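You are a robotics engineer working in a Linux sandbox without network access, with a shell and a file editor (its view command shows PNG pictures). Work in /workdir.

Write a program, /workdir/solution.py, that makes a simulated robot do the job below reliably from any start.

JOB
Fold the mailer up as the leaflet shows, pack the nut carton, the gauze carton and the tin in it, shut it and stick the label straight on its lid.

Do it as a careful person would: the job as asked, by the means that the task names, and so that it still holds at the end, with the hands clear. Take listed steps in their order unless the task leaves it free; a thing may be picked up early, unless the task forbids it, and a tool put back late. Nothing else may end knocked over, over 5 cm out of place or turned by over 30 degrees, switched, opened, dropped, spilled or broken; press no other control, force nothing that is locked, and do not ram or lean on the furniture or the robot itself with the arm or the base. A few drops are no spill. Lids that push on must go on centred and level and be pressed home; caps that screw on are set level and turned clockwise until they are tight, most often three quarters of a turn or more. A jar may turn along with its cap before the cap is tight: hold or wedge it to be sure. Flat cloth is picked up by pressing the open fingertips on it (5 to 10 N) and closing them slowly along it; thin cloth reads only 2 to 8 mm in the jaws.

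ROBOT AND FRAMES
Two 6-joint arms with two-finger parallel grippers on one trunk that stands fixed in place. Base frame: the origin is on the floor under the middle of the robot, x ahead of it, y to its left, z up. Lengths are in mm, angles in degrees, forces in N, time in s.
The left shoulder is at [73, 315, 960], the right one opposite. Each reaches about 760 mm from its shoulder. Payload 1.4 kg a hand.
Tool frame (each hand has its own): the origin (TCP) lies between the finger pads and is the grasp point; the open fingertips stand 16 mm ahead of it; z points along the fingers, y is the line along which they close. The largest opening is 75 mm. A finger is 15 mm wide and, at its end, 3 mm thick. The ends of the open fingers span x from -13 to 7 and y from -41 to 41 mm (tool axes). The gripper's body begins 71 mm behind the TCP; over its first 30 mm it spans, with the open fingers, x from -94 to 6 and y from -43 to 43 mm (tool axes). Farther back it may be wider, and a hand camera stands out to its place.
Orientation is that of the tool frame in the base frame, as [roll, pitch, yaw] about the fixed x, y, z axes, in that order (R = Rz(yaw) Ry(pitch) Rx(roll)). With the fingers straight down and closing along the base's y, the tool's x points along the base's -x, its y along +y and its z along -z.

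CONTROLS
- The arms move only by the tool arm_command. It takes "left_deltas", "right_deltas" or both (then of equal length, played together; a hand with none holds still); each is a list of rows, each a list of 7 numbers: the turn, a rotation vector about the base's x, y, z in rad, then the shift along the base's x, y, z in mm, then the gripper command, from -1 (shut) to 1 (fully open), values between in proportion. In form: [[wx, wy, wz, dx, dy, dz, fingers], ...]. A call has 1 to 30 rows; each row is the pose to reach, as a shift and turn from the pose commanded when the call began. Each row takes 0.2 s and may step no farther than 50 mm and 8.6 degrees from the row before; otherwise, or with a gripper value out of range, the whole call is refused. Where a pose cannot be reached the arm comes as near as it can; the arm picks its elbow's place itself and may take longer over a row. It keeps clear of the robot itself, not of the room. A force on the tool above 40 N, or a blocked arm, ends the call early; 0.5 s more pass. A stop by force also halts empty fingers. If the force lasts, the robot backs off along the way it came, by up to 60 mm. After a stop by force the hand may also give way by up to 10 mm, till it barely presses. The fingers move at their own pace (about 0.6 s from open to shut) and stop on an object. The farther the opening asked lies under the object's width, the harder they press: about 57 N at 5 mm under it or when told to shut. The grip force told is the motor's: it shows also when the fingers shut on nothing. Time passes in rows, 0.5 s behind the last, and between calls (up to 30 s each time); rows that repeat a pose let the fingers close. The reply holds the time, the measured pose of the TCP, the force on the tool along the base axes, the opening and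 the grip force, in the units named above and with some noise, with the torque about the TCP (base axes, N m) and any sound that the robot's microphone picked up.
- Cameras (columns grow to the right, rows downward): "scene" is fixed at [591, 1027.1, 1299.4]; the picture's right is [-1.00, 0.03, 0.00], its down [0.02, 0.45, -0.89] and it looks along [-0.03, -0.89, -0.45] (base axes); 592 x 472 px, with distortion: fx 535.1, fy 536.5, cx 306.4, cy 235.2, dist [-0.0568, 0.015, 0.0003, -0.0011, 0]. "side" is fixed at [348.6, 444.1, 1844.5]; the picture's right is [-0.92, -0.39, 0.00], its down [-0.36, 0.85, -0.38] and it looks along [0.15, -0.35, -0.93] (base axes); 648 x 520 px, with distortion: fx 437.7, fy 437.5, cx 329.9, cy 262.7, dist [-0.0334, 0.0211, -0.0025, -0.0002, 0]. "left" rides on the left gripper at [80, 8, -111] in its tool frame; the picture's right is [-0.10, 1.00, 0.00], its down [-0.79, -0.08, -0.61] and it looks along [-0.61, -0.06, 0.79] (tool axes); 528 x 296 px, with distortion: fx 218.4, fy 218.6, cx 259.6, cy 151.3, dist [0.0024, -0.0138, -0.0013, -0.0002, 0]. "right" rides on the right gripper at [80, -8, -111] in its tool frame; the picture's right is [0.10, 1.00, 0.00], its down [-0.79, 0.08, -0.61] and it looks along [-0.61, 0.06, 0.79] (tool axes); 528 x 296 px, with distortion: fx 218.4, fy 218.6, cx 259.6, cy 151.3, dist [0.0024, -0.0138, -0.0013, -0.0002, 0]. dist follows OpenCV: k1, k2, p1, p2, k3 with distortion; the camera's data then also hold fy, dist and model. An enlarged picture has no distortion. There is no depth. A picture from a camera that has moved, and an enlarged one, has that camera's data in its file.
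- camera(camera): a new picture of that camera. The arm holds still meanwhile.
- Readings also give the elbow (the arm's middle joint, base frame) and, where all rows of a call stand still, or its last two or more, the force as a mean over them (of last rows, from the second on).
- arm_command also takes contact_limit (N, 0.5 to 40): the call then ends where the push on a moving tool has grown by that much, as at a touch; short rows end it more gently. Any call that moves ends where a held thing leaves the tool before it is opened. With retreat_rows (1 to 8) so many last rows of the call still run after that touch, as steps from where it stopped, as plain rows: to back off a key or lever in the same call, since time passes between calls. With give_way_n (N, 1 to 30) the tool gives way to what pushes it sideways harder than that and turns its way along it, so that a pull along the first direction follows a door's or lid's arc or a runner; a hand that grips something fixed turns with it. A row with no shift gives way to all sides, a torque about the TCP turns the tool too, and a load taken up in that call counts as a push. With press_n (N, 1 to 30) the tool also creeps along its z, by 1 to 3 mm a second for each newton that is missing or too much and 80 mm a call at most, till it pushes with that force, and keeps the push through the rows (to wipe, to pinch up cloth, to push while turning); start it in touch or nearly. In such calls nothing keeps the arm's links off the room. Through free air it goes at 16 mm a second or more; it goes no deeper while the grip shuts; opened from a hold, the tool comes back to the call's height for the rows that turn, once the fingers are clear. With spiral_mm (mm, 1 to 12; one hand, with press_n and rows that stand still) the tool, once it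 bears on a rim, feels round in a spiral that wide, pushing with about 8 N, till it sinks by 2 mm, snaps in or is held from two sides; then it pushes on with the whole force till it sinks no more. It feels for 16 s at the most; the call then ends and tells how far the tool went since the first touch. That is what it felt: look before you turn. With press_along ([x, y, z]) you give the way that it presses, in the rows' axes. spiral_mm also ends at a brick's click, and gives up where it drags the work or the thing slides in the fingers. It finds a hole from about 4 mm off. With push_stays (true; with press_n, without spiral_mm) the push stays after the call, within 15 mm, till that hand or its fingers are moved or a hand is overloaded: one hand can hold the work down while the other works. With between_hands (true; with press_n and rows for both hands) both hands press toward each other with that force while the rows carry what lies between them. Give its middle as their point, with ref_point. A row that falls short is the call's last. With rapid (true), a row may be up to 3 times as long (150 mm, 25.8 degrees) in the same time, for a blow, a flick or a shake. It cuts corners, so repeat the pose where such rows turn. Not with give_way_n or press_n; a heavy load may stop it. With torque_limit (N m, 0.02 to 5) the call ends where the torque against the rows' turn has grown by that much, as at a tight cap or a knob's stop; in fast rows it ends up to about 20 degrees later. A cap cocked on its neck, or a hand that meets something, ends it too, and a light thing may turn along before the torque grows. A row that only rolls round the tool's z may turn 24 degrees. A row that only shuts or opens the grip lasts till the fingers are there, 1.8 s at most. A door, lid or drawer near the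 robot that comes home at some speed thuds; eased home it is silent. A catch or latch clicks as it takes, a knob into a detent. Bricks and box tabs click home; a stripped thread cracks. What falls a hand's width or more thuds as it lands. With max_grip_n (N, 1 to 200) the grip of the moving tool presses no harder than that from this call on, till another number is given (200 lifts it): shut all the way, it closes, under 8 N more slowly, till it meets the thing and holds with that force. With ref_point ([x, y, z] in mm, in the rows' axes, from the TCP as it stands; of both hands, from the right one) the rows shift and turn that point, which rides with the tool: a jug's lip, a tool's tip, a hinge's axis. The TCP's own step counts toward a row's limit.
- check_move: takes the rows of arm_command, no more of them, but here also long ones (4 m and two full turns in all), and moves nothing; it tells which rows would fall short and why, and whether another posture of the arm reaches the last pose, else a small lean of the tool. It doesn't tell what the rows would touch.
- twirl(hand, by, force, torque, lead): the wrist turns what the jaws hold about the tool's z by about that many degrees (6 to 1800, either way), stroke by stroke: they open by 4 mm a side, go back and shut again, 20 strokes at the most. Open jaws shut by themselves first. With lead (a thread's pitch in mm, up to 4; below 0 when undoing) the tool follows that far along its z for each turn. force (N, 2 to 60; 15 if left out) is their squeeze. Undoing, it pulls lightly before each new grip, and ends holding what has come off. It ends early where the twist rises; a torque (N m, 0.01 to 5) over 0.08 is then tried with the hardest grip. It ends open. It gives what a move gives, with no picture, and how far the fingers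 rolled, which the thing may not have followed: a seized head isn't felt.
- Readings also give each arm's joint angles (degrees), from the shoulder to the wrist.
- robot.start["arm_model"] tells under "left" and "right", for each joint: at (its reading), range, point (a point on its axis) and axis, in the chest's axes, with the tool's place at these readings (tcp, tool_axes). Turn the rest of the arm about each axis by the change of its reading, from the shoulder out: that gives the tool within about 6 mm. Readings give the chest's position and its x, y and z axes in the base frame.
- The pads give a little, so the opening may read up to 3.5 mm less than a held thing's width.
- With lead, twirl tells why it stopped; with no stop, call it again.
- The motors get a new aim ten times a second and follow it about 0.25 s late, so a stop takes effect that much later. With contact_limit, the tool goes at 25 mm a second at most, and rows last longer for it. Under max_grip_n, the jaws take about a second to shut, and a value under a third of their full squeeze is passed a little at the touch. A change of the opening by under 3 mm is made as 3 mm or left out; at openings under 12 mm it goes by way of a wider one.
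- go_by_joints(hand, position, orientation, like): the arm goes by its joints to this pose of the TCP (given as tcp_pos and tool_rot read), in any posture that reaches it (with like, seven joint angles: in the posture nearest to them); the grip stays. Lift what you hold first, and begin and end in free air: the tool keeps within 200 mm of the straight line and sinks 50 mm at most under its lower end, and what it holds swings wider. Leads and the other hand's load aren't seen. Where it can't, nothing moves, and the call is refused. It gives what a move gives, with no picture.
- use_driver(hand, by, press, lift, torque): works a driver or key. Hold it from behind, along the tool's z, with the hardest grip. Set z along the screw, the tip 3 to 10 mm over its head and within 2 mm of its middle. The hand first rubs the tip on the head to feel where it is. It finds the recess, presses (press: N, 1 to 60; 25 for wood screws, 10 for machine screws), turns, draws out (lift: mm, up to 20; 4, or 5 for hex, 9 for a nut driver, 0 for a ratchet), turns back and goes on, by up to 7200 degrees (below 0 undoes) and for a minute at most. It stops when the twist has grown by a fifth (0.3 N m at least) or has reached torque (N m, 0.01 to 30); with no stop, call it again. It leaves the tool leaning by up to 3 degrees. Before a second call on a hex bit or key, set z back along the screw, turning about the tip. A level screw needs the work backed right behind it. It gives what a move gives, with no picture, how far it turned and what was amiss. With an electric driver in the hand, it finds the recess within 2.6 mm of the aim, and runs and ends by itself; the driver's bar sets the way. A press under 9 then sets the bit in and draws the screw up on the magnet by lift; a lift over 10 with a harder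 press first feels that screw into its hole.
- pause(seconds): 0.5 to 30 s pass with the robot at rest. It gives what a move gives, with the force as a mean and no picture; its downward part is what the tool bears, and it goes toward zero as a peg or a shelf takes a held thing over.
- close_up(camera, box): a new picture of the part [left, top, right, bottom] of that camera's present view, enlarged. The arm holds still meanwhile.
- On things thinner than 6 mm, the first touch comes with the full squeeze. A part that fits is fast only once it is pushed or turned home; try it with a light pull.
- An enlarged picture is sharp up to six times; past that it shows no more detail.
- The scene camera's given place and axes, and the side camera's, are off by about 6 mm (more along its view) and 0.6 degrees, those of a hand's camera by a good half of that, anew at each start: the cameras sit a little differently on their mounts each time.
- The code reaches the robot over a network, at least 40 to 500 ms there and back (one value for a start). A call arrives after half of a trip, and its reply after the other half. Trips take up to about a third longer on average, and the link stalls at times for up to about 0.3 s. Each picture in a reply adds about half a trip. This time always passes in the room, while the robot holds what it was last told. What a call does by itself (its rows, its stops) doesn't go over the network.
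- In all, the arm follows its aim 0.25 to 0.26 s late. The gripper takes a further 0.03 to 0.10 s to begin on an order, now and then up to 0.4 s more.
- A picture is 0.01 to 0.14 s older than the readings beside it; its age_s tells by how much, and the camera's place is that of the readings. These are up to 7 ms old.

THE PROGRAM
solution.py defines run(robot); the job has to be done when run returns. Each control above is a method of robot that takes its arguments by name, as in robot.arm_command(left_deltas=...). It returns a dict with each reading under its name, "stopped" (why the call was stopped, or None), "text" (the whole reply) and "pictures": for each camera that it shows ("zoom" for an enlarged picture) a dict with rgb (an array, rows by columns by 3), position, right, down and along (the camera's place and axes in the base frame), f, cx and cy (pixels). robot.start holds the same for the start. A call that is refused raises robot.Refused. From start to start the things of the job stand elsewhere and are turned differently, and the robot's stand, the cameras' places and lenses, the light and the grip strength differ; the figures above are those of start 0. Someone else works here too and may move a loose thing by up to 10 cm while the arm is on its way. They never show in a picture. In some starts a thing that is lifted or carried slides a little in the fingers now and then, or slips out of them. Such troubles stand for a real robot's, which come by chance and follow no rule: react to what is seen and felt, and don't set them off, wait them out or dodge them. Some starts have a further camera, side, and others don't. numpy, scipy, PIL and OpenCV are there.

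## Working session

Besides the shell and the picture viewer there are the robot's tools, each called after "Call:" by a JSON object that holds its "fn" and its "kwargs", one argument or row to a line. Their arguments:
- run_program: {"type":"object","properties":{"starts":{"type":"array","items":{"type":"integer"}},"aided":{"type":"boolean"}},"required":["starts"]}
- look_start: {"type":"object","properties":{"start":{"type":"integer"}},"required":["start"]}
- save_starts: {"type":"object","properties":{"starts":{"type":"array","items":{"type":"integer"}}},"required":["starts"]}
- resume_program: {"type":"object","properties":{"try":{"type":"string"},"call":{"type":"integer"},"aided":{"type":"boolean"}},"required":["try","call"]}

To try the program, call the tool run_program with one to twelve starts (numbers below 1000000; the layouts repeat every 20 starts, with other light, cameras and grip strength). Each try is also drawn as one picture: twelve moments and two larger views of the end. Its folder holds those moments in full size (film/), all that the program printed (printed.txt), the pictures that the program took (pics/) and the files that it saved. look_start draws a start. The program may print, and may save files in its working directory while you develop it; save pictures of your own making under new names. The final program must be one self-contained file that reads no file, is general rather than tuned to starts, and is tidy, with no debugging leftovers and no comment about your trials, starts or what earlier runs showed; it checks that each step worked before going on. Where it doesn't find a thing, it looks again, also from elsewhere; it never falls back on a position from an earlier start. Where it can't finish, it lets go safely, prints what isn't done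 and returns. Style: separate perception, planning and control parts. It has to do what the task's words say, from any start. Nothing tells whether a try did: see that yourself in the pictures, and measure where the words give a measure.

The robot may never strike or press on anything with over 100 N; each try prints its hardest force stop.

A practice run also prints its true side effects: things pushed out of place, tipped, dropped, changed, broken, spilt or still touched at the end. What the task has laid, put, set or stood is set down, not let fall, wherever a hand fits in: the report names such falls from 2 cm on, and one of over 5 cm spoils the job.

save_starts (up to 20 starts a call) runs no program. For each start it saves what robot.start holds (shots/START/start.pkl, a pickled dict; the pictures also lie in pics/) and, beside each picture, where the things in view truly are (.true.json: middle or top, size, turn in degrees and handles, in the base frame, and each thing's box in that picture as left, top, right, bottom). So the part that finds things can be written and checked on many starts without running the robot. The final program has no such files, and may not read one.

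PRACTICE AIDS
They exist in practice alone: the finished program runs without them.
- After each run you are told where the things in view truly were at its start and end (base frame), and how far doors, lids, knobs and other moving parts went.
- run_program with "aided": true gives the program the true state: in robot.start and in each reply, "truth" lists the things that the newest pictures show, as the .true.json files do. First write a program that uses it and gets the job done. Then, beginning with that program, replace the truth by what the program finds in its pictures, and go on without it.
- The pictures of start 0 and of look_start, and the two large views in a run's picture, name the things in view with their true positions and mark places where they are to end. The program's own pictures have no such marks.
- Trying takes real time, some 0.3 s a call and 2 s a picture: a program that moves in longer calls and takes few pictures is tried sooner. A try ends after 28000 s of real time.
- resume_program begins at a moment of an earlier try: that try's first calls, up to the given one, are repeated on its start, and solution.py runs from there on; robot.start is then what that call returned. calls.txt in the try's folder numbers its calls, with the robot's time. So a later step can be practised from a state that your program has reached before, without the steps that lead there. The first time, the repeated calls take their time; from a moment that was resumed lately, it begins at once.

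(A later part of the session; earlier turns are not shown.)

View /workdir/runs/002_start0/pics/002_zoom.png

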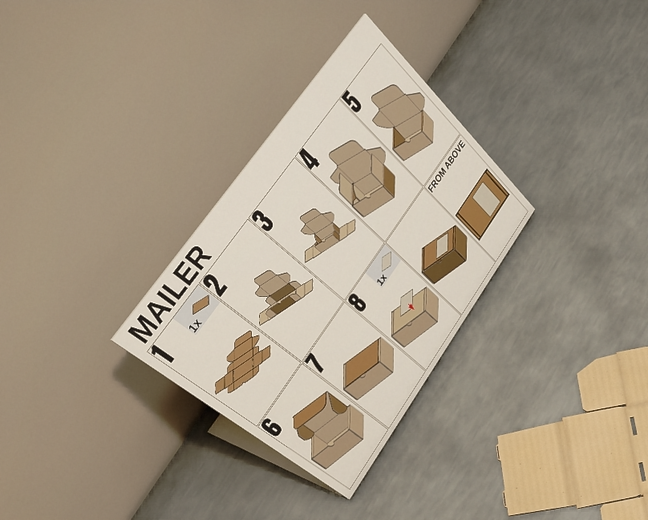

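View /workdir/runs/002_start0/pics/003_zoom.png

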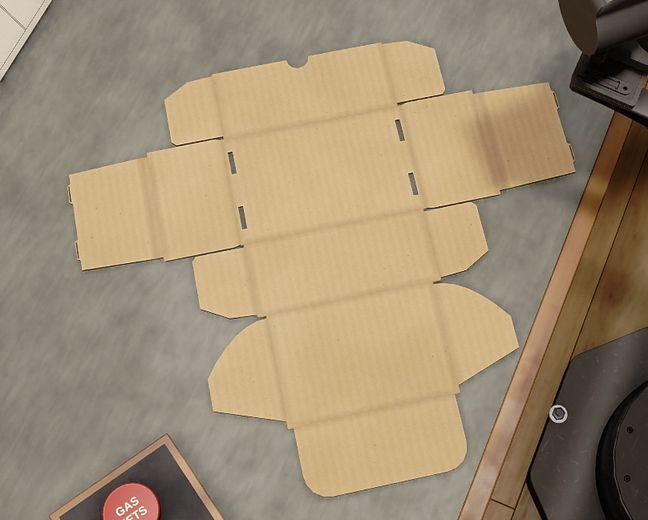

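View /workdir/runs/002_start0/pics/004_zoom.png

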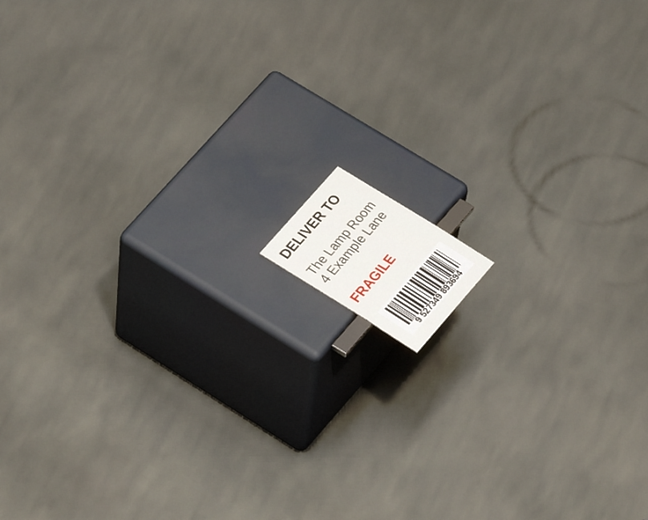

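View /workdir/runs/002_start0/pics/005_zoom.png

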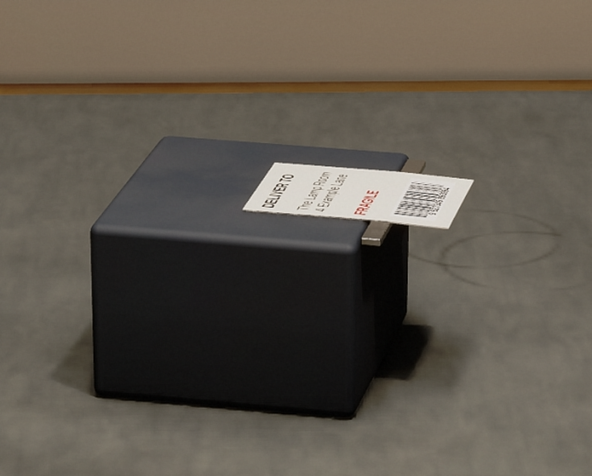

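View /workdir/runs/002_start0/pics/006_zoom.png

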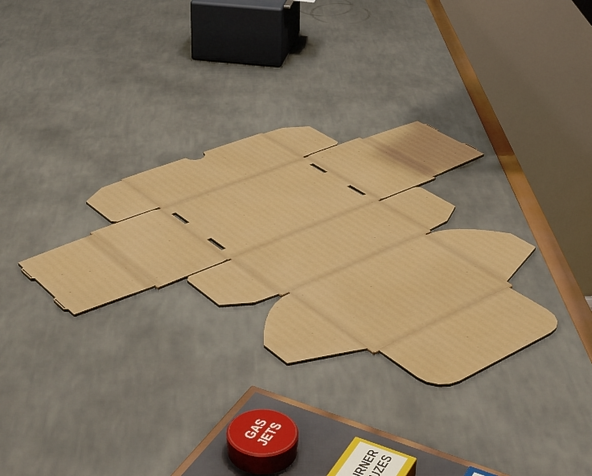

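View /workdir/runs/002_start0/pics/007_zoom.png

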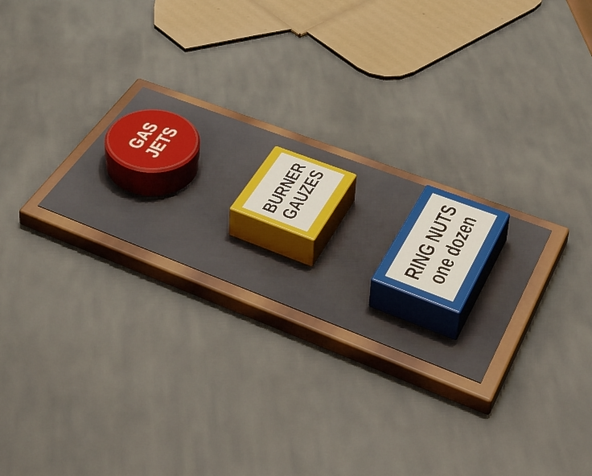

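View /workdir/runs/002_start0/film.png

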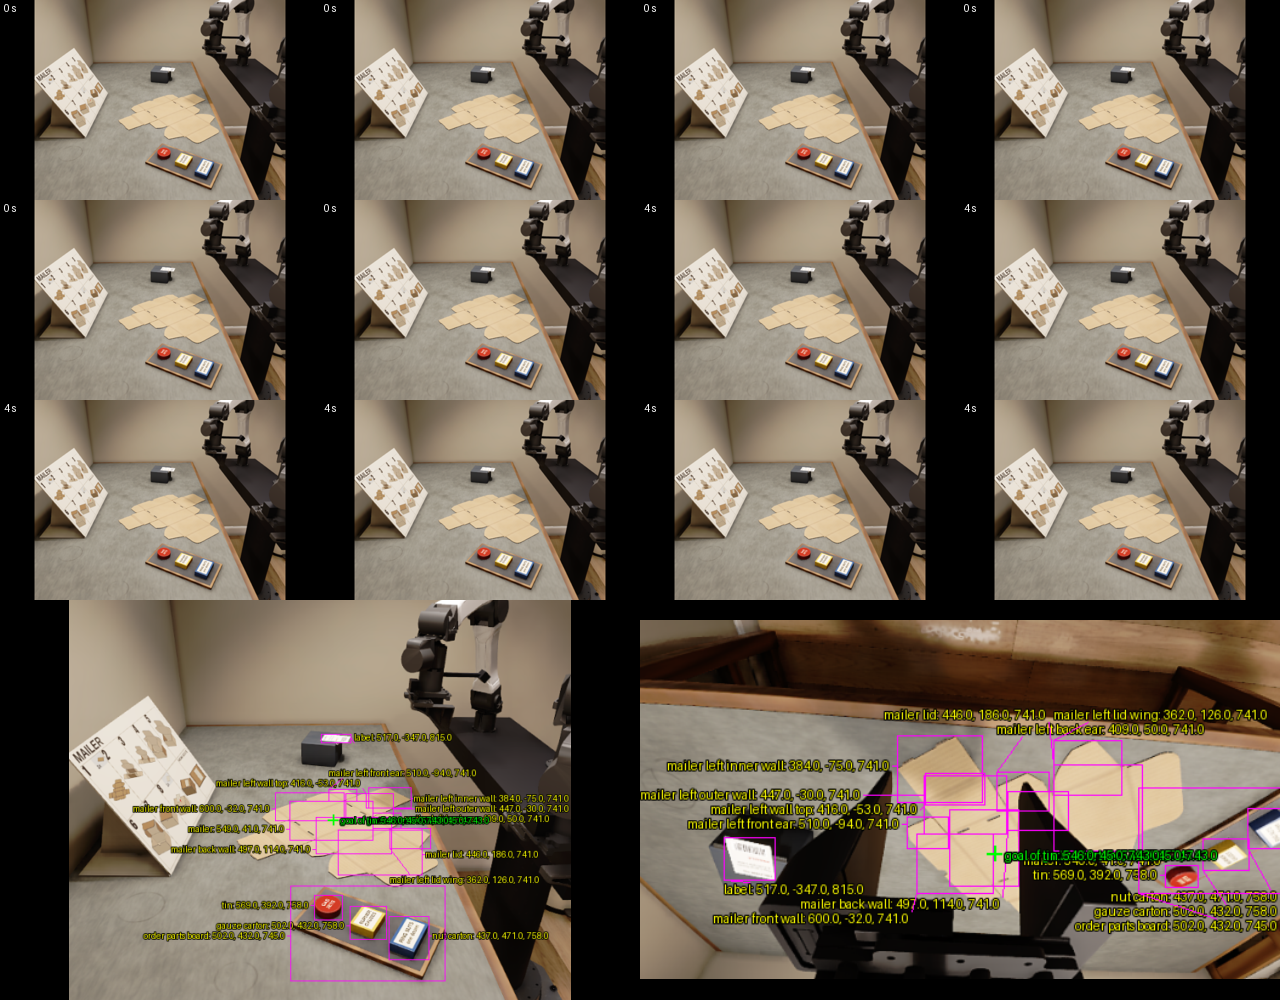

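```bash
cd /workdir && cat > lay.py <<'EOF'
import json,pickle,glob,numpy as np,cv2
ims=[];ims2=[]
for s in range(20):
    st=pickle.load(open(f'shots/{s}/start.pkl','rb'))
    T={}
    for f in glob.glob(f'shots/{s}/pics/*.true.json'):
        for t in json.load(open(f))['things']: T[t['name']]=t
    print(s,list(st['pictures']), 'chest',st['chest position'],'L',st['left_tcp_pos'],'R',st['right_tcp_pos'], 'scene',st['pictures']['scene']['position'],st['pictures']['scene']['rgb'].shape,'side',st['pictures']['side']['position'])
    for n in ['mailer','label','nut carton','gauze carton','tin','order parts board']:
        t=T.get(n)
        if t: print('    ',n,t['centre'],t['size'],t['yaw'])
    print('    ',[n for n in T if not n.startswith('mailer')], len(T))
    ims.append(cv2.resize(st['pictures']['scene']['rgb'],(400,320)))
    ims2.append(cv2.resize(st['pictures']['side']['rgb'],(400,320)))
for n,I in (('a',ims),('b',ims2)):
    cv2.imwrite(f'/tmp/{n}.png',np.vstack([np.hstack(I[i*5:i*5+5]) for i in range(4)])[...,::-1])
EOF
python3 lay.py
```

```text
0 ['scene', 'right', 'left', 'side'] chest [-0.1, 0.0, 960.0] L [251.9, 589.1, 954.4] R [267.7, -57.4, 954.5] scene [ 591.  1027.1 1299.4] (472, 592, 3) side [ 348.6  444.1 1844.5]
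     mailer [549.0, 41.0, 741.0] [176.0, 108.0, 3.0] 35.0
     label [517.0, -347.0, 815.0] [60.0, 85.0, 0.0] -104.0
     nut carton [437.0, 471.0, 758.0] [72.0, 42.0, 17.0] -121.0
     gauze carton [502.0, 432.0, 758.0] [52.0, 44.0, 17.0] -121.0
     tin [569.0, 392.0, 758.0] [48.0, 48.0, 17.0] -121.0
     order parts board [502.0, 432.0, 745.0] [120.0, 240.0, 10.0] -121.0
     ['nut carton', 'gauze carton', 'tin', 'label', 'order parts board'] 16
1 ['scene', 'right', 'left', 'side'] chest [-0.1, -0.1, 960.0] L [285.9, 563.1, 956.0] R [284.5, -425.5, 953.3] scene [ 322.3 1028.6 1068.6] (472, 592, 3) side [ 329.8  -13.6 1886.1]
     mailer [404.0, -60.0, 741.0] [176.0, 108.0, 3.0] -97.0
     label [484.0, -322.0, 815.0] [60.0, 85.0, 0.0] -72.0
     nut carton [609.0, 330.0, 758.0] [72.0, 42.0, 17.0] 74.0
     gauze carton [537.0, 351.0, 758.0] [52.0, 44.0, 17.0] 74.0
     tin [462.0, 372.0, 758.0] [48.0, 48.0, 17.0] 74.0
     order parts board [537.0, 351.0, 745.0] [120.0, 240.0, 10.0] 74.0
     ['nut carton', 'gauze carton', 'tin', 'label', 'label feeder', 'order parts board'] 15
2 ['scene', 'right', 'left', 'side'] chest [-0.1, 0.0, 960.0] L [318.3, 394.9, 954.3] R [269.8, 13.7, 957.4] scene [ 138.8  987.  1092.2] (472, 592, 3) side [ 316.8 -206.8 1821.1]
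     mailer [486.0, 130.0, 741.0] [176.0, 108.0, 3.0] -148.0
     label [459.0, -263.0, 815.0] [60.0, 85.0, 0.0] -83.0
     nut carton [454.0, 446.0, 758.0] [72.0, 42.0, 17.0] 98.0
     gauze carton [380.0, 435.0, 758.0] [52.0, 44.0, 17.0] 98.0
     tin [302.0, 424.0, 758.0] [48.0, 48.0, 17.0] 98.0
     order parts board [380.0, 435.0, 745.0] [120.0, 240.0, 10.0] 98.0
     ['nut carton', 'gauze carton', 'tin', 'label', 'order parts board'] 16
3 ['scene', 'right', 'left', 'side'] chest [0.1, 0.1, 959.9] L [338.7, 204.3, 956.1] R [302.2, -138.3, 955.1] scene [ -93.2 1064.1 1222.5] (472, 592, 3) side [ 267.9  268.9 1763.5]
     mailer [461.0, -60.0, 741.0] [176.0, 108.0, 3.0] 45.0
     label [356.0, -349.0, 815.0] [60.0, 85.0, 0.0] -82.0
     nut carton [427.0, 252.0, 758.0] [72.0, 42.0, 17.0] -97.0
     gauze carton [501.0, 243.0, 758.0] [52.0, 44.0, 17.0] -97.0
     tin [578.0, 233.0, 758.0] [48.0, 48.0, 17.0] -97.0
     order parts board [501.0, 243.0, 745.0] [120.0, 240.0, 10.0] -97.0
     ['nut carton', 'gauze carton', 'tin', 'label', 'order parts board'] 16
4 ['scene', 'right', 'left', 'side'] chest [0.0, 0.1, 960.1] L [284.0, 565.1, 956.2] R [285.7, -426.6, 951.8] scene [ 703.5  963.6 1296.5] (472, 592, 3) side [ 327.   341.2 1855.5]
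     mailer [437.0, 9.0, 741.0] [176.0, 108.0, 3.0] -127.0
     label [474.0, -348.0, 815.0] [60.0, 85.0, 0.0] -73.0
     nut carton [513.0, 344.0, 758.0] [72.0, 42.0, 17.0] -118.0
     gauze carton [579.0, 309.0, 758.0] [52.0, 44.0, 17.0] -118.0
     tin [648.0, 272.0, 758.0] [48.0, 48.0, 17.0] -118.0
     order parts board [579.0, 309.0, 745.0] [120.0, 240.0, 10.0] -118.0
     ['nut carton', 'gauze carton', 'tin', 'label', 'label feeder', 'order parts board'] 13
5 ['scene', 'right', 'left', 'side'] chest [-0.0, -0.1, 960.2] L [256.4, 585.3, 954.4] R [266.4, -54.7, 955.1] scene [ 329.2 1057.  1078.8] (472, 592, 3) side [ 283.   375.7 1851.9]
     mailer [475.0, 38.0, 741.0] [176.0, 108.0, 3.0] -50.0
     label [441.0, -374.0, 815.0] [60.0, 85.0, 0.0] -102.0
     nut carton [509.0, 353.0, 758.0] [72.0, 42.0, 17.0] 71.0
     gauze carton [438.0, 377.0, 758.0] [52.0, 44.0, 17.0] 71.0
     tin [364.0, 402.0, 758.0] [48.0, 48.0, 17.0] 71.0
     order parts board [438.0, 377.0, 745.0] [120.0, 240.0, 10.0] 71.0
     ['nut carton', 'gauze carton', 'tin', 'label', 'order parts board'] 16
6 ['scene', 'right', 'left', 'side'] chest [-0.0, 0.0, 960.0] L [286.5, 170.3, 1015.2] R [274.3, -443.2, 953.6] scene [ 209.6  841.2 1201.5] (472, 592, 3) side [ 242.8 -250.9 1856. ]
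     mailer [453.0, -60.0, 741.0] [176.0, 108.0, 3.0] -71.0
     label [483.0, -370.0, 815.0] [60.0, 85.0, 0.0] -104.0
     nut carton [453.0, 257.0, 758.0] [72.0, 42.0, 17.0] 80.0
     gauze carton [379.0, 271.0, 758.0] [52.0, 44.0, 17.0] 80.0
     tin [302.0, 285.0, 758.0] [48.0, 48.0, 17.0] 80.0
     order parts board [379.0, 271.0, 745.0] [120.0, 240.0, 10.0] 80.0
     ['nut carton', 'gauze carton', 'tin', 'label', 'order parts board', 'label feeder'] 16
7 ['scene', 'right', 'left', 'side'] chest [0.0, 0.0, 960.1] L [251.8, 588.1, 955.8] R [270.0, -4.4, 956.9] scene [ 388.7 1006.7 1322.5] (472, 592, 3) side [ 394.4  135.5 1908.1]
     mailer [482.0, 84.0, 741.0] [176.0, 108.0, 3.0] -152.0
     label [470.0, -345.0, 815.0] [60.0, 85.0, 0.0] -87.0
     nut carton [422.0, 364.0, 758.0] [72.0, 42.0, 17.0] -89.0
     gauze carton [497.0, 365.0, 758.0] [52.0, 44.0, 17.0] -89.0
     tin [575.0, 366.0, 758.0] [48.0, 48.0, 17.0] -89.0
     order parts board [497.0, 365.0, 745.0] [120.0, 240.0, 10.0] -89.0
     ['nut carton', 'gauze carton', 'tin', 'label', 'order parts board'] 16
8 ['scene', 'right', 'left', 'side'] chest [-0.2, 0.1, 959.9] L [191.3, 520.1, 1022.6] R [305.8, -382.1, 953.8] scene [ -12.1  934.9 1080. ] (472, 592, 3) side [ 388.2    5.9 1925.2]
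     mailer [471.0, 37.0, 741.0] [176.0, 108.0, 3.0] -31.0
     label [523.0, -256.0, 815.0] [60.0, 85.0, 0.0] -121.0
     nut carton [529.0, 402.0, 758.0] [72.0, 42.0, 17.0] 39.0
     gauze carton [481.0, 460.0, 758.0] [52.0, 44.0, 17.0] 39.0
     tin [432.0, 520.0, 758.0] [48.0, 48.0, 17.0] 39.0
     order parts board [481.0, 460.0, 745.0] [120.0, 240.0, 10.0] 39.0
     ['nut carton', 'gauze carton', 'tin', 'label', 'label feeder', 'order parts board'] 10
9 ['scene', 'right', 'left', 'side'] chest [0.1, 0.2, 960.1] L [301.0, 549.7, 957.0] R [276.4, -440.1, 954.7] scene [ -55.3  845.5 1108.4] (472, 592, 3) side [ 302.7   58.5 1907.3]
     mailer [467.0, -21.0, 741.0] [176.0, 108.0, 3.0] -86.0
     label [480.0, -454.0, 815.0] [60.0, 85.0, 0.0] -62.0
     nut carton [589.0, 273.0, 758.0] [72.0, 42.0, 17.0] 78.0
     gauze carton [516.0, 288.0, 758.0] [52.0, 44.0, 17.0] 78.0
     tin [440.0, 304.0, 758.0] [48.0, 48.0, 17.0] 78.0
     order parts board [516.0, 288.0, 745.0] [120.0, 240.0, 10.0] 78.0
     ['nut carton', 'gauze carton', 'tin', 'label', 'label feeder', 'order parts board'] 12
10 ['scene', 'right', 'left', 'side'] chest [-0.1, -0.1, 960.2] L [260.6, 581.7, 955.8] R [295.5, -404.6, 954.0] scene [-407.9 1016.2 1330.6] (472, 592, 3) side [ 303.9  417.  1828.3]
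     mailer [449.0, 13.0, 741.0] [176.0, 108.0, 3.0] -106.0
     label [483.0, -355.0, 815.0] [60.0, 85.0, 0.0] -129.0
     nut carton [471.0, 382.0, 758.0] [72.0, 42.0, 17.0] 101.0
     gauze carton [398.0, 367.0, 758.0] [52.0, 44.0, 17.0] 101.0
     tin [321.0, 352.0, 758.0] [48.0, 48.0, 17.0] 101.0
     order parts board [398.0, 367.0, 745.0] [120.0, 240.0, 10.0] 101.0
     ['nut carton', 'gauze carton', 'tin', 'label', 'label feeder', 'order parts board'] 13
11 ['scene', 'right', 'left', 'side'] chest [-0.0, -0.1, 960.0] L [258.7, 465.8, 975.7] R [312.3, -111.3, 956.4] scene [ -82.   815.7 1211.7] (472, 592, 3) side [ 220.3  174.7 1912. ]
     mailer [411.0, -93.0, 741.0] [176.0, 108.0, 3.0] -149.0
     label [358.0, -480.0, 815.0] [60.0, 85.0, 0.0] -117.0
     nut carton [540.0, 217.0, 758.0] [72.0, 42.0, 17.0] 43.0
     gauze carton [489.0, 272.0, 758.0] [52.0, 44.0, 17.0] 43.0
     tin [436.0, 329.0, 758.0] [48.0, 48.0, 17.0] 43.0
     ['nut carton', 'gauze carton', 'tin', 'label'] 16
12 ['scene', 'right', 'left', 'side'] chest [-0.1, 0.0, 959.9] L [260.6, 470.2, 953.9] R [313.5, -106.4, 956.2] scene [ -84.  1179.9 1138.2] (472, 592, 3) side [ 423.4  374.7 1844.4]
     mailer [471.0, -101.0, 741.0] [176.0, 108.0, 3.0] -122.0
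     label [538.0, -447.0, 815.0] [60.0, 85.0, 0.0] -94.0
     nut carton [611.0, 220.0, 758.0] [72.0, 42.0, 17.0] 42.0
     gauze carton [561.0, 276.0, 758.0] [52.0, 44.0, 17.0] 42.0
     tin [509.0, 334.0, 758.0] [48.0, 48.0, 17.0] 42.0
     ['nut carton', 'gauze carton', 'tin', 'label'] 16
13 ['scene', 'right', 'left', 'side'] chest [-0.1, 0.0, 960.0] L [248.0, 590.0, 956.7] R [300.0, -395.9, 954.2] scene [ 712.8 1022.4 1235.3] (472, 592, 3) side [ 159.  -123.9 1854.7]
     mailer [458.0, 24.0, 741.0] [176.0, 108.0, 3.0] -61.0
     label [426.0, -348.0, 815.0] [60.0, 85.0, 0.0] -91.0
     nut carton [506.0, 436.0, 758.0] [72.0, 42.0, 17.0] 112.0
     gauze carton [436.0, 408.0, 758.0] [52.0, 44.0, 17.0] 112.0
     tin [364.0, 379.0, 758.0] [48.0, 48.0, 17.0] 112.0
     order parts board [436.0, 408.0, 745.0] [120.0, 240.0, 10.0] 112.0
     ['nut carton', 'gauze carton', 'tin', 'label', 'label feeder', 'order parts board'] 13
14 ['scene', 'right', 'left', 'side'] chest [-0.1, 0.1, 960.0] L [293.0, 157.5, 985.0] R [286.7, -427.7, 995.0] scene [ 304.5  903.5 1116.9] (472, 592, 3) side [ 335.5  264.3 1811.1]
     mailer [462.0, -72.0, 741.0] [176.0, 108.0, 3.0] -140.0
     label [443.0, -372.0, 815.0] [60.0, 85.0, 0.0] -105.0
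     nut carton [370.0, 340.0, 758.0] [72.0, 42.0, 17.0] -70.0
     gauze carton [441.0, 366.0, 758.0] [52.0, 44.0, 17.0] -70.0
     tin [514.0, 394.0, 758.0] [48.0, 48.0, 17.0] -70.0
     order parts board [441.0, 366.0, 745.0] [120.0, 240.0, 10.0] -70.0
     ['nut carton', 'gauze carton', 'tin', 'label', 'label feeder', 'order parts board'] 16
15 ['scene', 'right', 'left', 'side'] chest [-0.1, 0.1, 959.8] L [351.2, 366.4, 955.5] R [268.1, -29.6, 956.4] scene [ -75.4 1181.1 1146.8] (472, 592, 3) side [ 388.9  -38.  1826.7]
     mailer [458.0, 84.0, 741.0] [176.0, 108.0, 3.0] -129.0
     label [460.0, -288.0, 815.0] [60.0, 85.0, 0.0] -68.0
     nut carton [396.0, 379.0, 758.0] [72.0, 42.0, 17.0] -70.0
     gauze carton [467.0, 404.0, 758.0] [52.0, 44.0, 17.0] -70.0
     tin [540.0, 431.0, 758.0] [48.0, 48.0, 17.0] -70.0
     order parts board [467.0, 404.0, 745.0] [120.0, 240.0, 10.0] -70.0
     ['nut carton', 'gauze carton', 'tin', 'label', 'order parts board'] 16
16 ['scene', 'right', 'left', 'side'] chest [-0.1, -0.1, 959.9] L [359.4, 246.8, 955.0] R [261.7, -68.2, 1014.6] scene [  22.1 1215.7 1241.2] (472, 592, 3) side [  37.6  190.1 2136.5]
     mailer [486.0, 11.0, 741.0] [176.0, 108.0, 3.0] -138.0
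     label [506.0, -354.0, 815.0] [60.0, 85.0, 0.0] -57.0
     nut carton [409.0, 307.0, 758.0] [72.0, 42.0, 17.0] -18.0
     gauze carton [432.0, 378.0, 758.0] [52.0, 44.0, 17.0] -18.0
     tin [456.0, 452.0, 758.0] [48.0, 48.0, 17.0] -18.0
     order parts board [432.0, 378.0, 745.0] [120.0, 240.0, 10.0] -18.0
     ['nut carton', 'gauze carton', 'tin', 'label', 'order parts board'] 16
17 ['scene', 'right', 'left', 'side'] chest [-0.1, 0.2, 959.9] L [293.8, 556.5, 957.0] R [311.2, -121.3, 955.2] scene [ 121.2 1318.8 1157.4] (472, 592, 3) side [ 240.6  205.9 1862.5]
     mailer [423.0, -54.0, 741.0] [176.0, 108.0, 3.0] -66.0
     label [451.0, -392.0, 815.0] [60.0, 85.0, 0.0] -128.0
     nut carton [573.0, 408.0, 758.0] [72.0, 42.0, 17.0] -170.0
     gauze carton [586.0, 334.0, 758.0] [52.0, 44.0, 17.0] -170.0
     tin [599.0, 257.0, 758.0] [48.0, 48.0, 17.0] -170.0
     ['nut carton', 'gauze carton', 'tin', 'label'] 16
18 ['scene', 'right', 'left', 'side'] chest [-0.0, 0.0, 960.1] L [211.7, 506.2, 1009.9] R [294.3, -407.0, 952.8] scene [ 342.4 1017.8 1097.6] (472, 592, 3) side [ 258.7 -183.8 1852.1]
     mailer [438.0, 23.0, 741.0] [176.0, 108.0, 3.0] -60.0
     label [432.0, -306.0, 815.0] [60.0, 85.0, 0.0] -127.0
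     nut carton [482.0, 367.0, 758.0] [72.0, 42.0, 17.0] -87.0
     gauze carton [557.0, 371.0, 758.0] [52.0, 44.0, 17.0] -87.0
     tin [635.0, 375.0, 758.0] [48.0, 48.0, 17.0] -87.0
     ['nut carton', 'gauze carton', 'tin', 'label', 'label feeder'] 13
19 ['scene', 'right', 'left', 'side'] chest [0.1, -0.1, 959.9] L [318.4, 283.4, 1008.8] R [307.7, -377.8, 952.9] scene [ 143.  1276.4 1212.1] (472, 592, 3) side [  94.7 -179.  1818.7]
     mailer [398.0, 65.0, 741.0] [176.0, 108.0, 3.0] -92.0
     label [437.0, -221.0, 815.0] [60.0, 85.0, 0.0] -116.0
     nut carton [451.0, 369.0, 758.0] [72.0, 42.0, 17.0] 88.0
     gauze carton [376.0, 371.0, 758.0] [52.0, 44.0, 17.0] 88.0
     tin [298.0, 374.0, 758.0] [48.0, 48.0, 17.0] 88.0
     order parts board [376.0, 371.0, 745.0] [120.0, 240.0, 10.0] 88.0
     ['nut carton', 'gauze carton', 'tin', 'label', 'label feeder', 'order parts board'] 16
```

View /tmp/a.png

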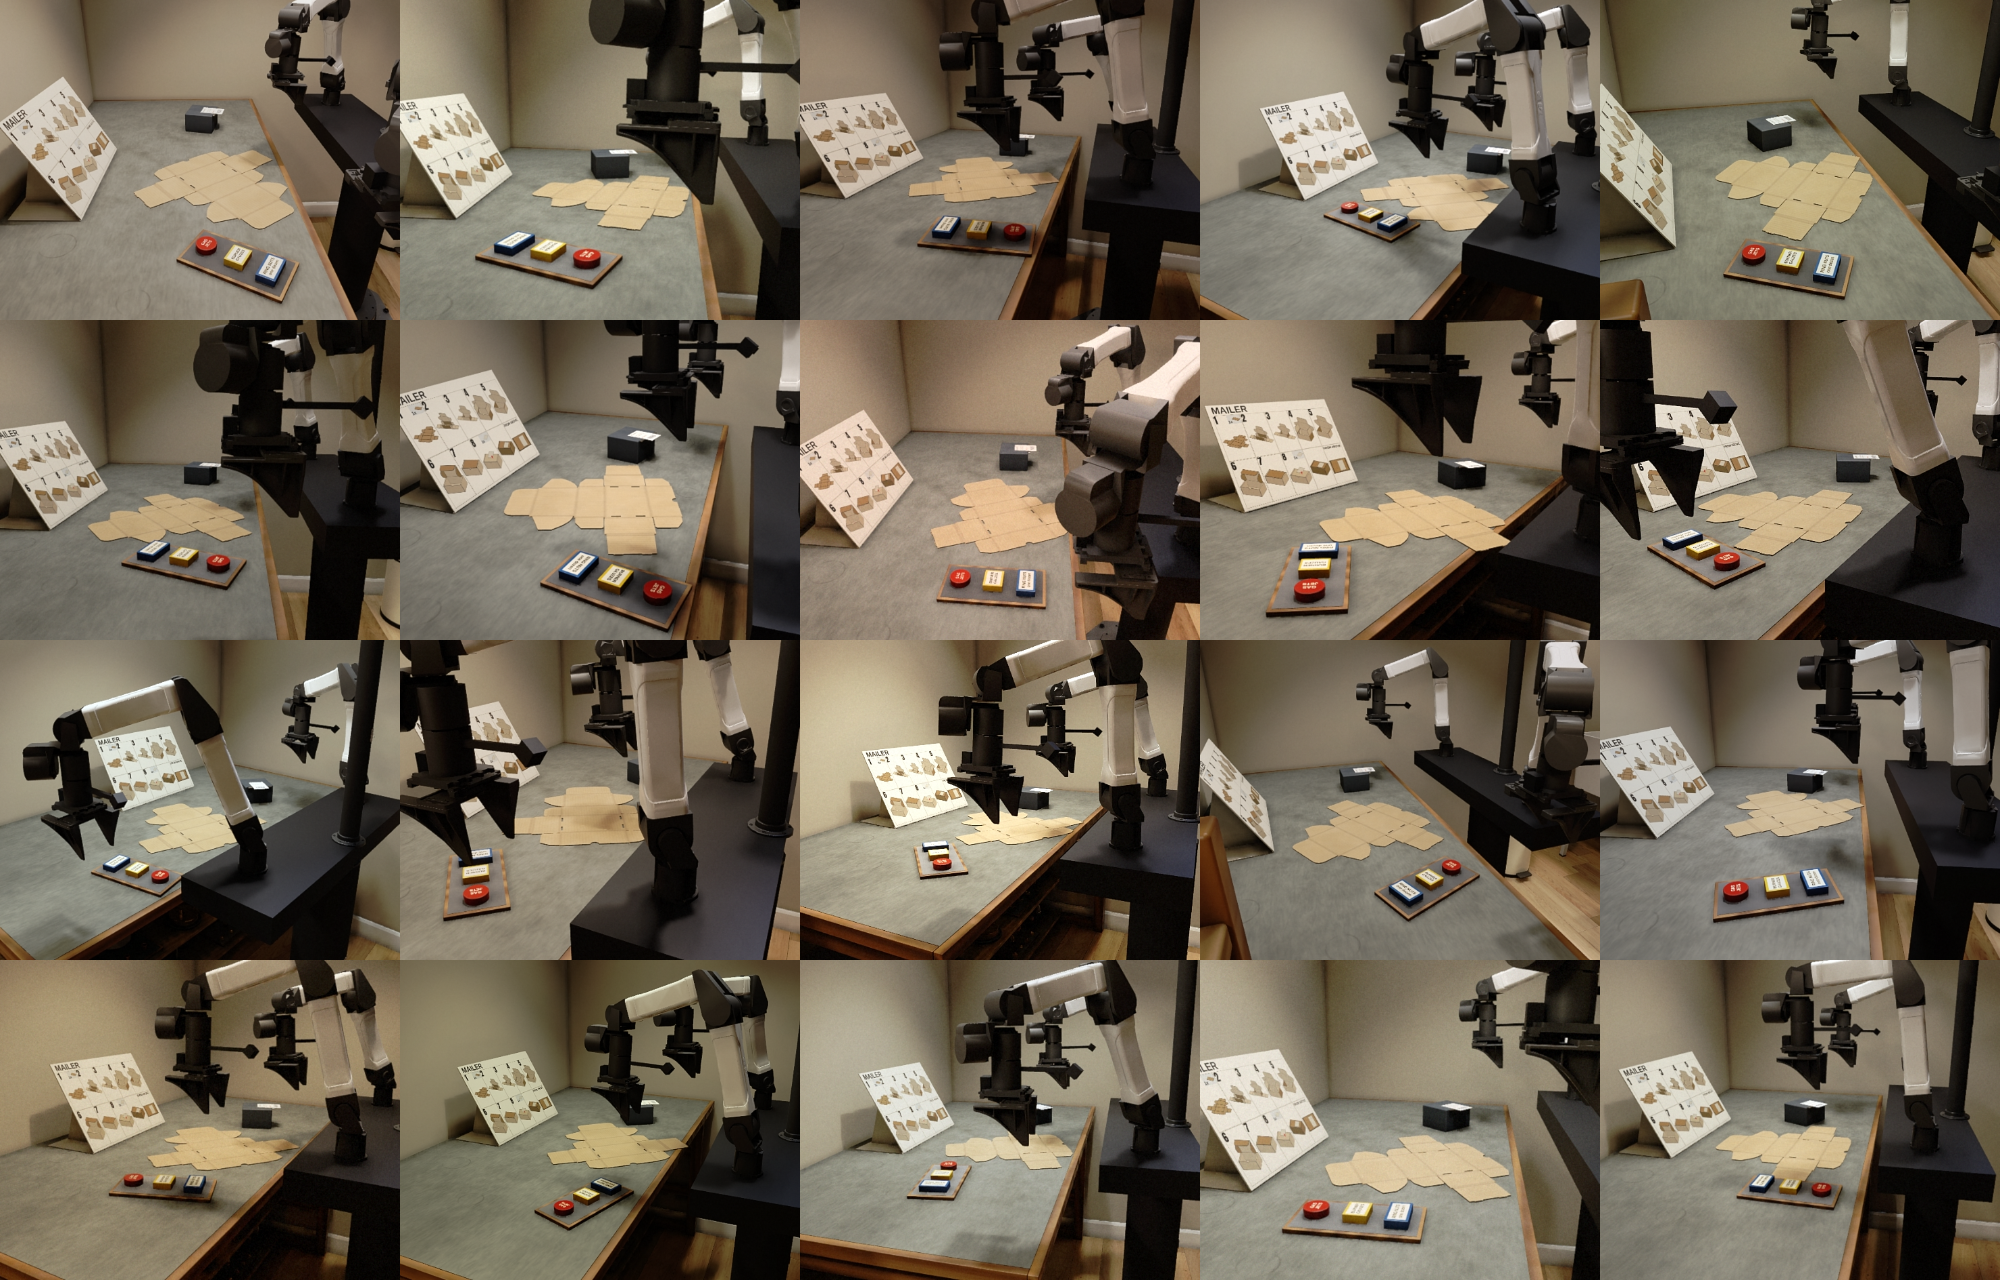

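View /tmp/b.png

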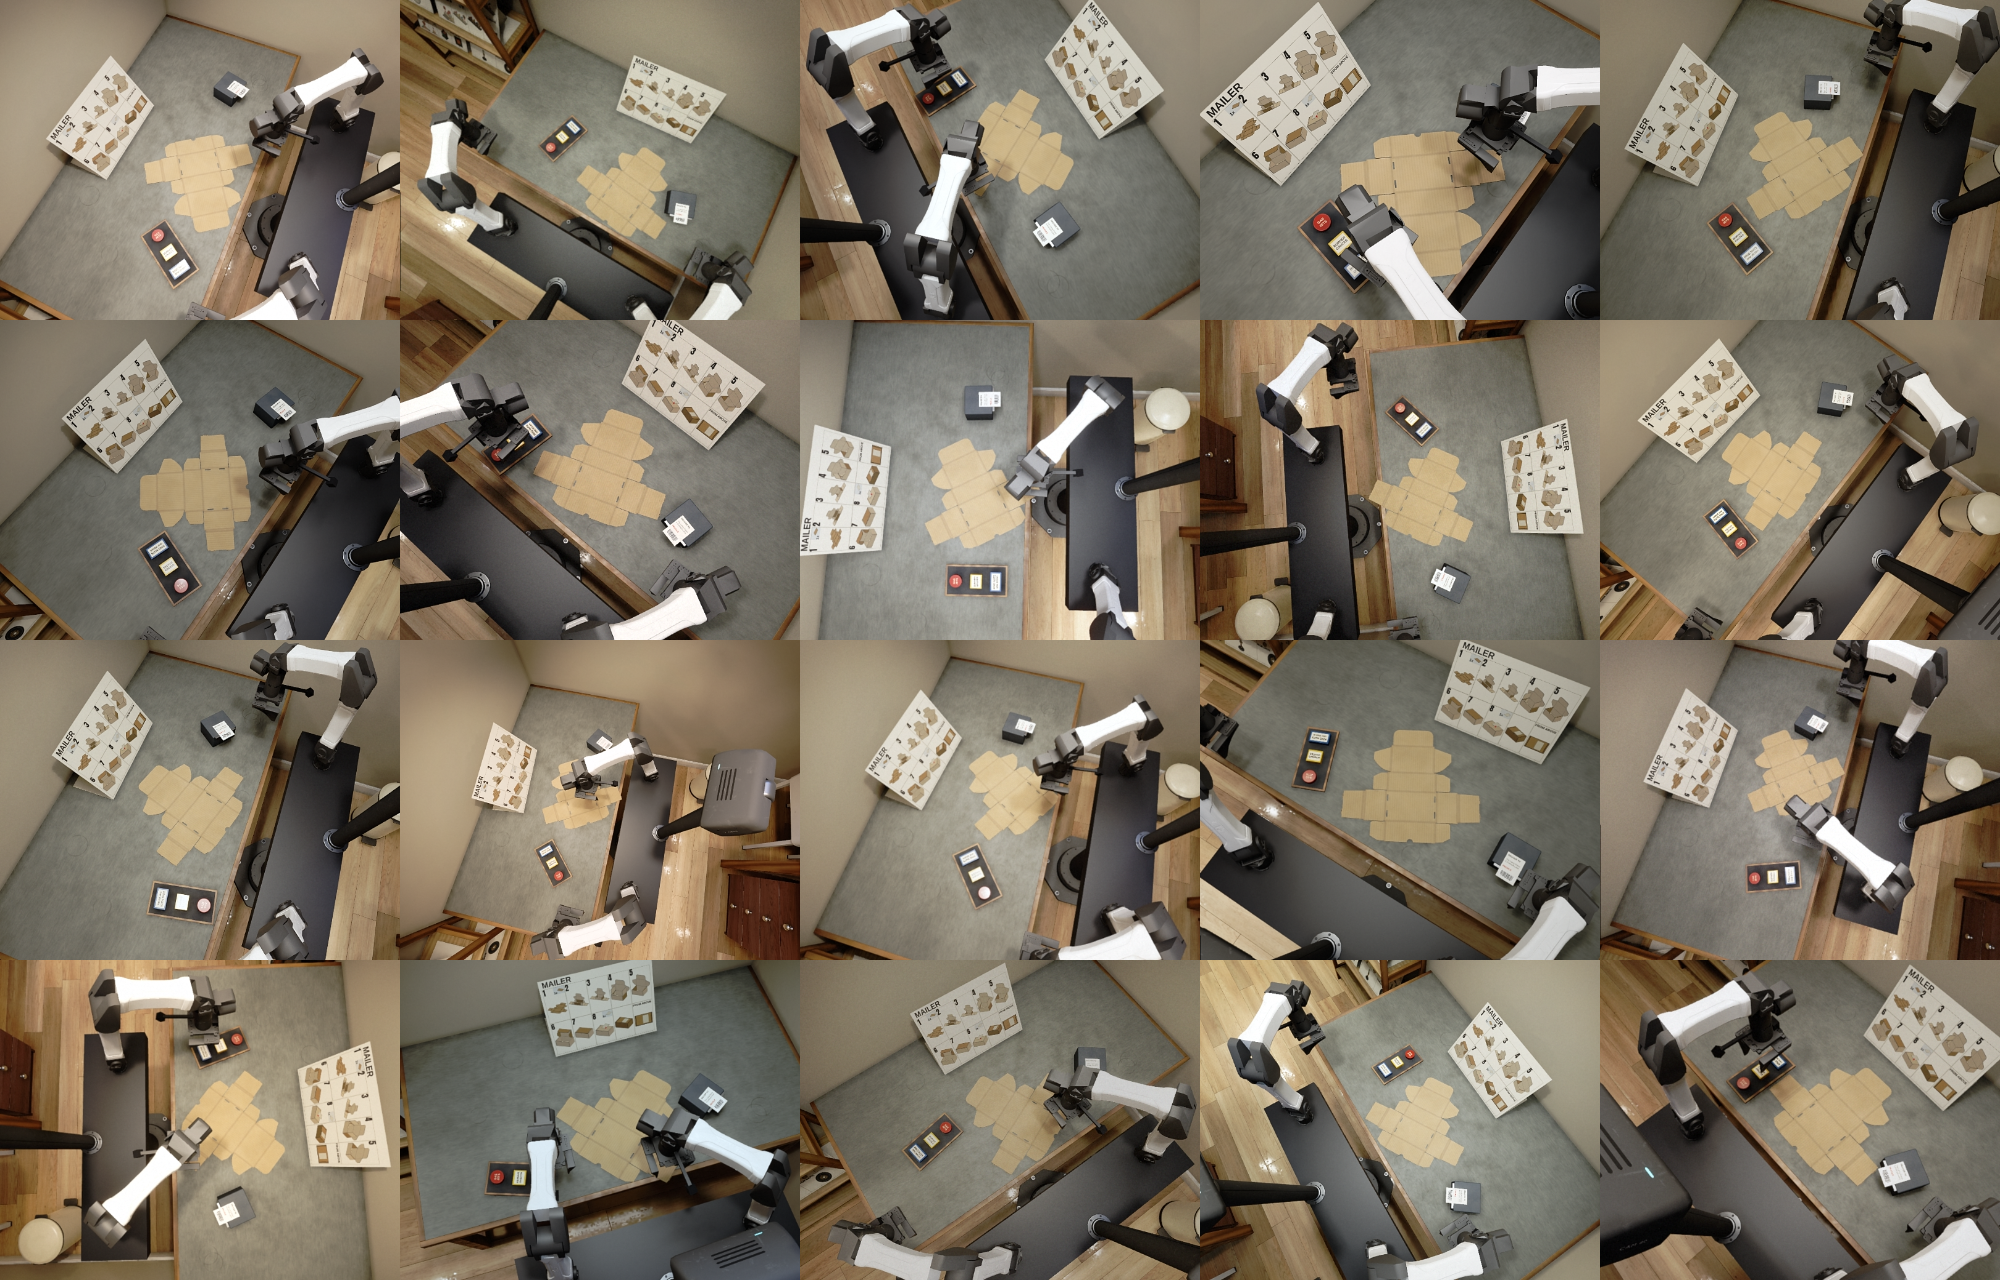

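```bash
cd /workdir && cat > solution.py <<'EOF'
import numpy as np, pickle
def run(robot):
    out=[]
    for b in ([0,0,190,152],[100,20,290,172],[0,140,200,300],[100,100,290,252]):
        out.append(robot.close_up(camera='side',box=b)['pictures']['zoom'])
    for x in range(20,260,80):
        for y in range(20,280,64):
            out.append(robot.close_up(camera='side',box=[x,y,x+100,y+80])['pictures']['zoom'])
    pickle.dump(out,open('leaf.pkl','wb'))
EOF
python3 - <<'EOF'
import json,glob,pickle
for s in (1,8,9,13):
    T={}
    for f in glob.glob(f'/workdir/shots/{s}/pics/*.true.json'):
        for t in json.load(open(f))['things']: T[t['name']]=t
    print(list(T))
    print(T['label feeder'],T['label'])
names=set()
for f in glob.glob(f'/workdir/shots/*/pics/*.true.json'):
    for t in json.load(open(f))['things']: names.add(t['name'])
print(sorted(names))
for s in range(20):
    st=pickle.load(open(f'/workdir/shots/{s}/start.pkl','rb'))
    print(s,[(k,v['rgb'].shape[:2],v['f']) for k,v in st['pictures'].items()])
EOF
```

```text
['mailer', 'nut carton', 'mailer inside', 'gauze carton', 'tin', 'label', 'mailer right inner wall', 'mailer right wall top', 'label feeder', 'mailer right outer wall', 'mailer right front ear', 'mailer right back ear', 'order parts board', 'mailer right lid wing', 'mailer front wall']
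{'name': 'label feeder', 'centre': [522.0, -309.0, 777.0], 'size': [120.0, 118.0, 75.0], 'yaw': -72.0, 'tilt': 0, 'foot_top_z': [740.0, 815.0]} {'name': 'label', 'centre': [484.0, -322.0, 815.0], 'size': [60.0, 85.0, 0.0], 'yaw': -72.0, 'tilt': 0, 'foot_top_z': [814.0, 816.0]}
['mailer', 'nut carton', 'mailer inside', 'gauze carton', 'tin', 'label', 'label feeder', 'order parts board', 'mailer right front ear', 'mailer front wall']
{'name': 'label feeder', 'centre': [558.0, -278.0, 777.0], 'size': [120.0, 118.0, 75.0], 'yaw': -121.0, 'tilt': 0, 'foot_top_z': [740.0, 815.0], 'box': [-21, 170, 31, 224]} {'name': 'label', 'centre': [523.0, -256.0, 815.0], 'size': [60.0, 85.0, 0.0], 'yaw': -121.0, 'tilt': 0, 'foot_top_z': [814.0, 816.0], 'box': [-20, 192, -4, 212]}
['mailer', 'nut carton', 'mailer inside', 'gauze carton', 'tin', 'label', 'label feeder', 'mailer right inner wall', 'mailer right front ear', 'mailer right wall top', 'order parts board', 'mailer right outer wall']
{'name': 'label feeder', 'centre': [515.0, -435.0, 777.0], 'size': [120.0, 118.0, 75.0], 'yaw': -62.0, 'tilt': 0, 'foot_top_z': [740.0, 815.0]} {'name': 'label', 'centre': [480.0, -454.0, 815.0], 'size': [60.0, 85.0, 0.0], 'yaw': -62.0, 'tilt': 0, 'foot_top_z': [814.0, 816.0]}
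['mailer', 'nut carton', 'mailer inside', 'gauze carton', 'tin', 'label', 'label feeder', 'order parts board', 'mailer right front ear', 'mailer right inner wall', 'mailer right wall top', 'mailer right outer wall', 'mailer front wall']
{'name': 'label feeder', 'centre': [466.0, -349.0, 777.0], 'size': [120.0, 118.0, 75.0], 'yaw': -91.0, 'tilt': 0, 'foot_top_z': [740.0, 815.0]} {'name': 'label', 'centre': [426.0, -348.0, 815.0], 'size': [60.0, 85.0, 0.0], 'yaw': -91.0, 'tilt': 0, 'foot_top_z': [814.0, 816.0]}
['gauze carton', 'label', 'label feeder', 'mailer', 'mailer back wall', 'mailer front wall', 'mailer inside', 'mailer left back ear', 'mailer left front ear', 'mailer left inner wall', 'mailer left lid wing', 'mailer left outer wall', 'mailer left wall top', 'mailer lid', 'mailer right back ear', 'mailer right front ear', 'mailer right inner wall', 'mailer right lid wing', 'mailer right outer wall', 'mailer right wall top', 'mailer tuck flap', 'nut carton', 'order parts board', 'tin']
0 [('scene', (472, 592), 535.1), ('right', (296, 528), 218.4), ('left', (296, 528), 218.4), ('side', (520, 648), 437.7)]
1 [('scene', (472, 592), 615.4), ('right', (296, 528), 218.4), ('left', (296, 528), 218.4), ('side', (520, 648), 377.4)]
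2 [('scene', (472, 592), 449.9), ('right', (296, 528), 218.4), ('left', (296, 528), 218.4), ('side', (520, 648), 459.5)]
3 [('scene', (472, 592), 615.4), ('right', (296, 528), 218.4), ('left', (296, 528), 218.4), ('side', (520, 648), 608.3)]
4 [('scene', (472, 592), 615.4), ('right', (296, 528), 218.4), ('left', (296, 528), 218.4), ('side', (520, 648), 490.0)]
5 [('scene', (472, 592), 516.8), ('right', (296, 528), 218.4), ('left', (296, 528), 218.4), ('side', (520, 648), 493.6)]
6 [('scene', (472, 592), 615.4), ('right', (296, 528), 218.4), ('left', (296, 528), 218.4), ('side', (520, 648), 521.4)]
7 [('scene', (472, 592), 533.5), ('right', (296, 528), 218.4), ('left', (296, 528), 218.4), ('side', (520, 648), 472.0)]
8 [('scene', (472, 592), 615.4), ('right', (296, 528), 218.4), ('left', (296, 528), 218.4), ('side', (520, 648), 427.1)]
9 [('scene', (472, 592), 615.4), ('right', (296, 528), 218.4), ('left', (296, 528), 218.4), ('side', (520, 648), 433.4)]
10 [('scene', (472, 592), 615.4), ('right', (296, 528), 218.4), ('left', (296, 528), 218.4), ('side', (520, 648), 461.8)]
11 [('scene', (472, 592), 615.4), ('right', (296, 528), 218.4), ('left', (296, 528), 218.4), ('side', (520, 648), 326.4)]
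12 [('scene', (472, 592), 615.4), ('right', (296, 528), 218.4), ('left', (296, 528), 218.4), ('side', (520, 648), 426.9)]
13 [('scene', (472, 592), 494.1), ('right', (296, 528), 218.4), ('left', (296, 528), 218.4), ('side', (520, 648), 551.6)]
14 [('scene', (472, 592), 484.4), ('right', (296, 528), 218.4), ('left', (296, 528), 218.4), ('side', (520, 648), 380.4)]
15 [('scene', (472, 592), 615.4), ('right', (296, 528), 218.4), ('left', (296, 528), 218.4), ('side', (520, 648), 413.0)]
16 [('scene', (472, 592), 615.4), ('right', (296, 528), 218.4), ('left', (296, 528), 218.4), ('side', (520, 648), 655.5)]
17 [('scene', (472, 592), 615.4), ('right', (296, 528), 218.4), ('left', (296, 528), 218.4), ('side', (520, 648), 442.3)]
18 [('scene', (472, 592), 612.1), ('right', (296, 528), 218.4), ('left', (296, 528), 218.4), ('side', (520, 648), 395.3)]
19 [('scene', (472, 592), 615.4), ('right', (296, 528), 218.4), ('left', (296, 528), 218.4), ('side', (520, 648), 522.4)]
```

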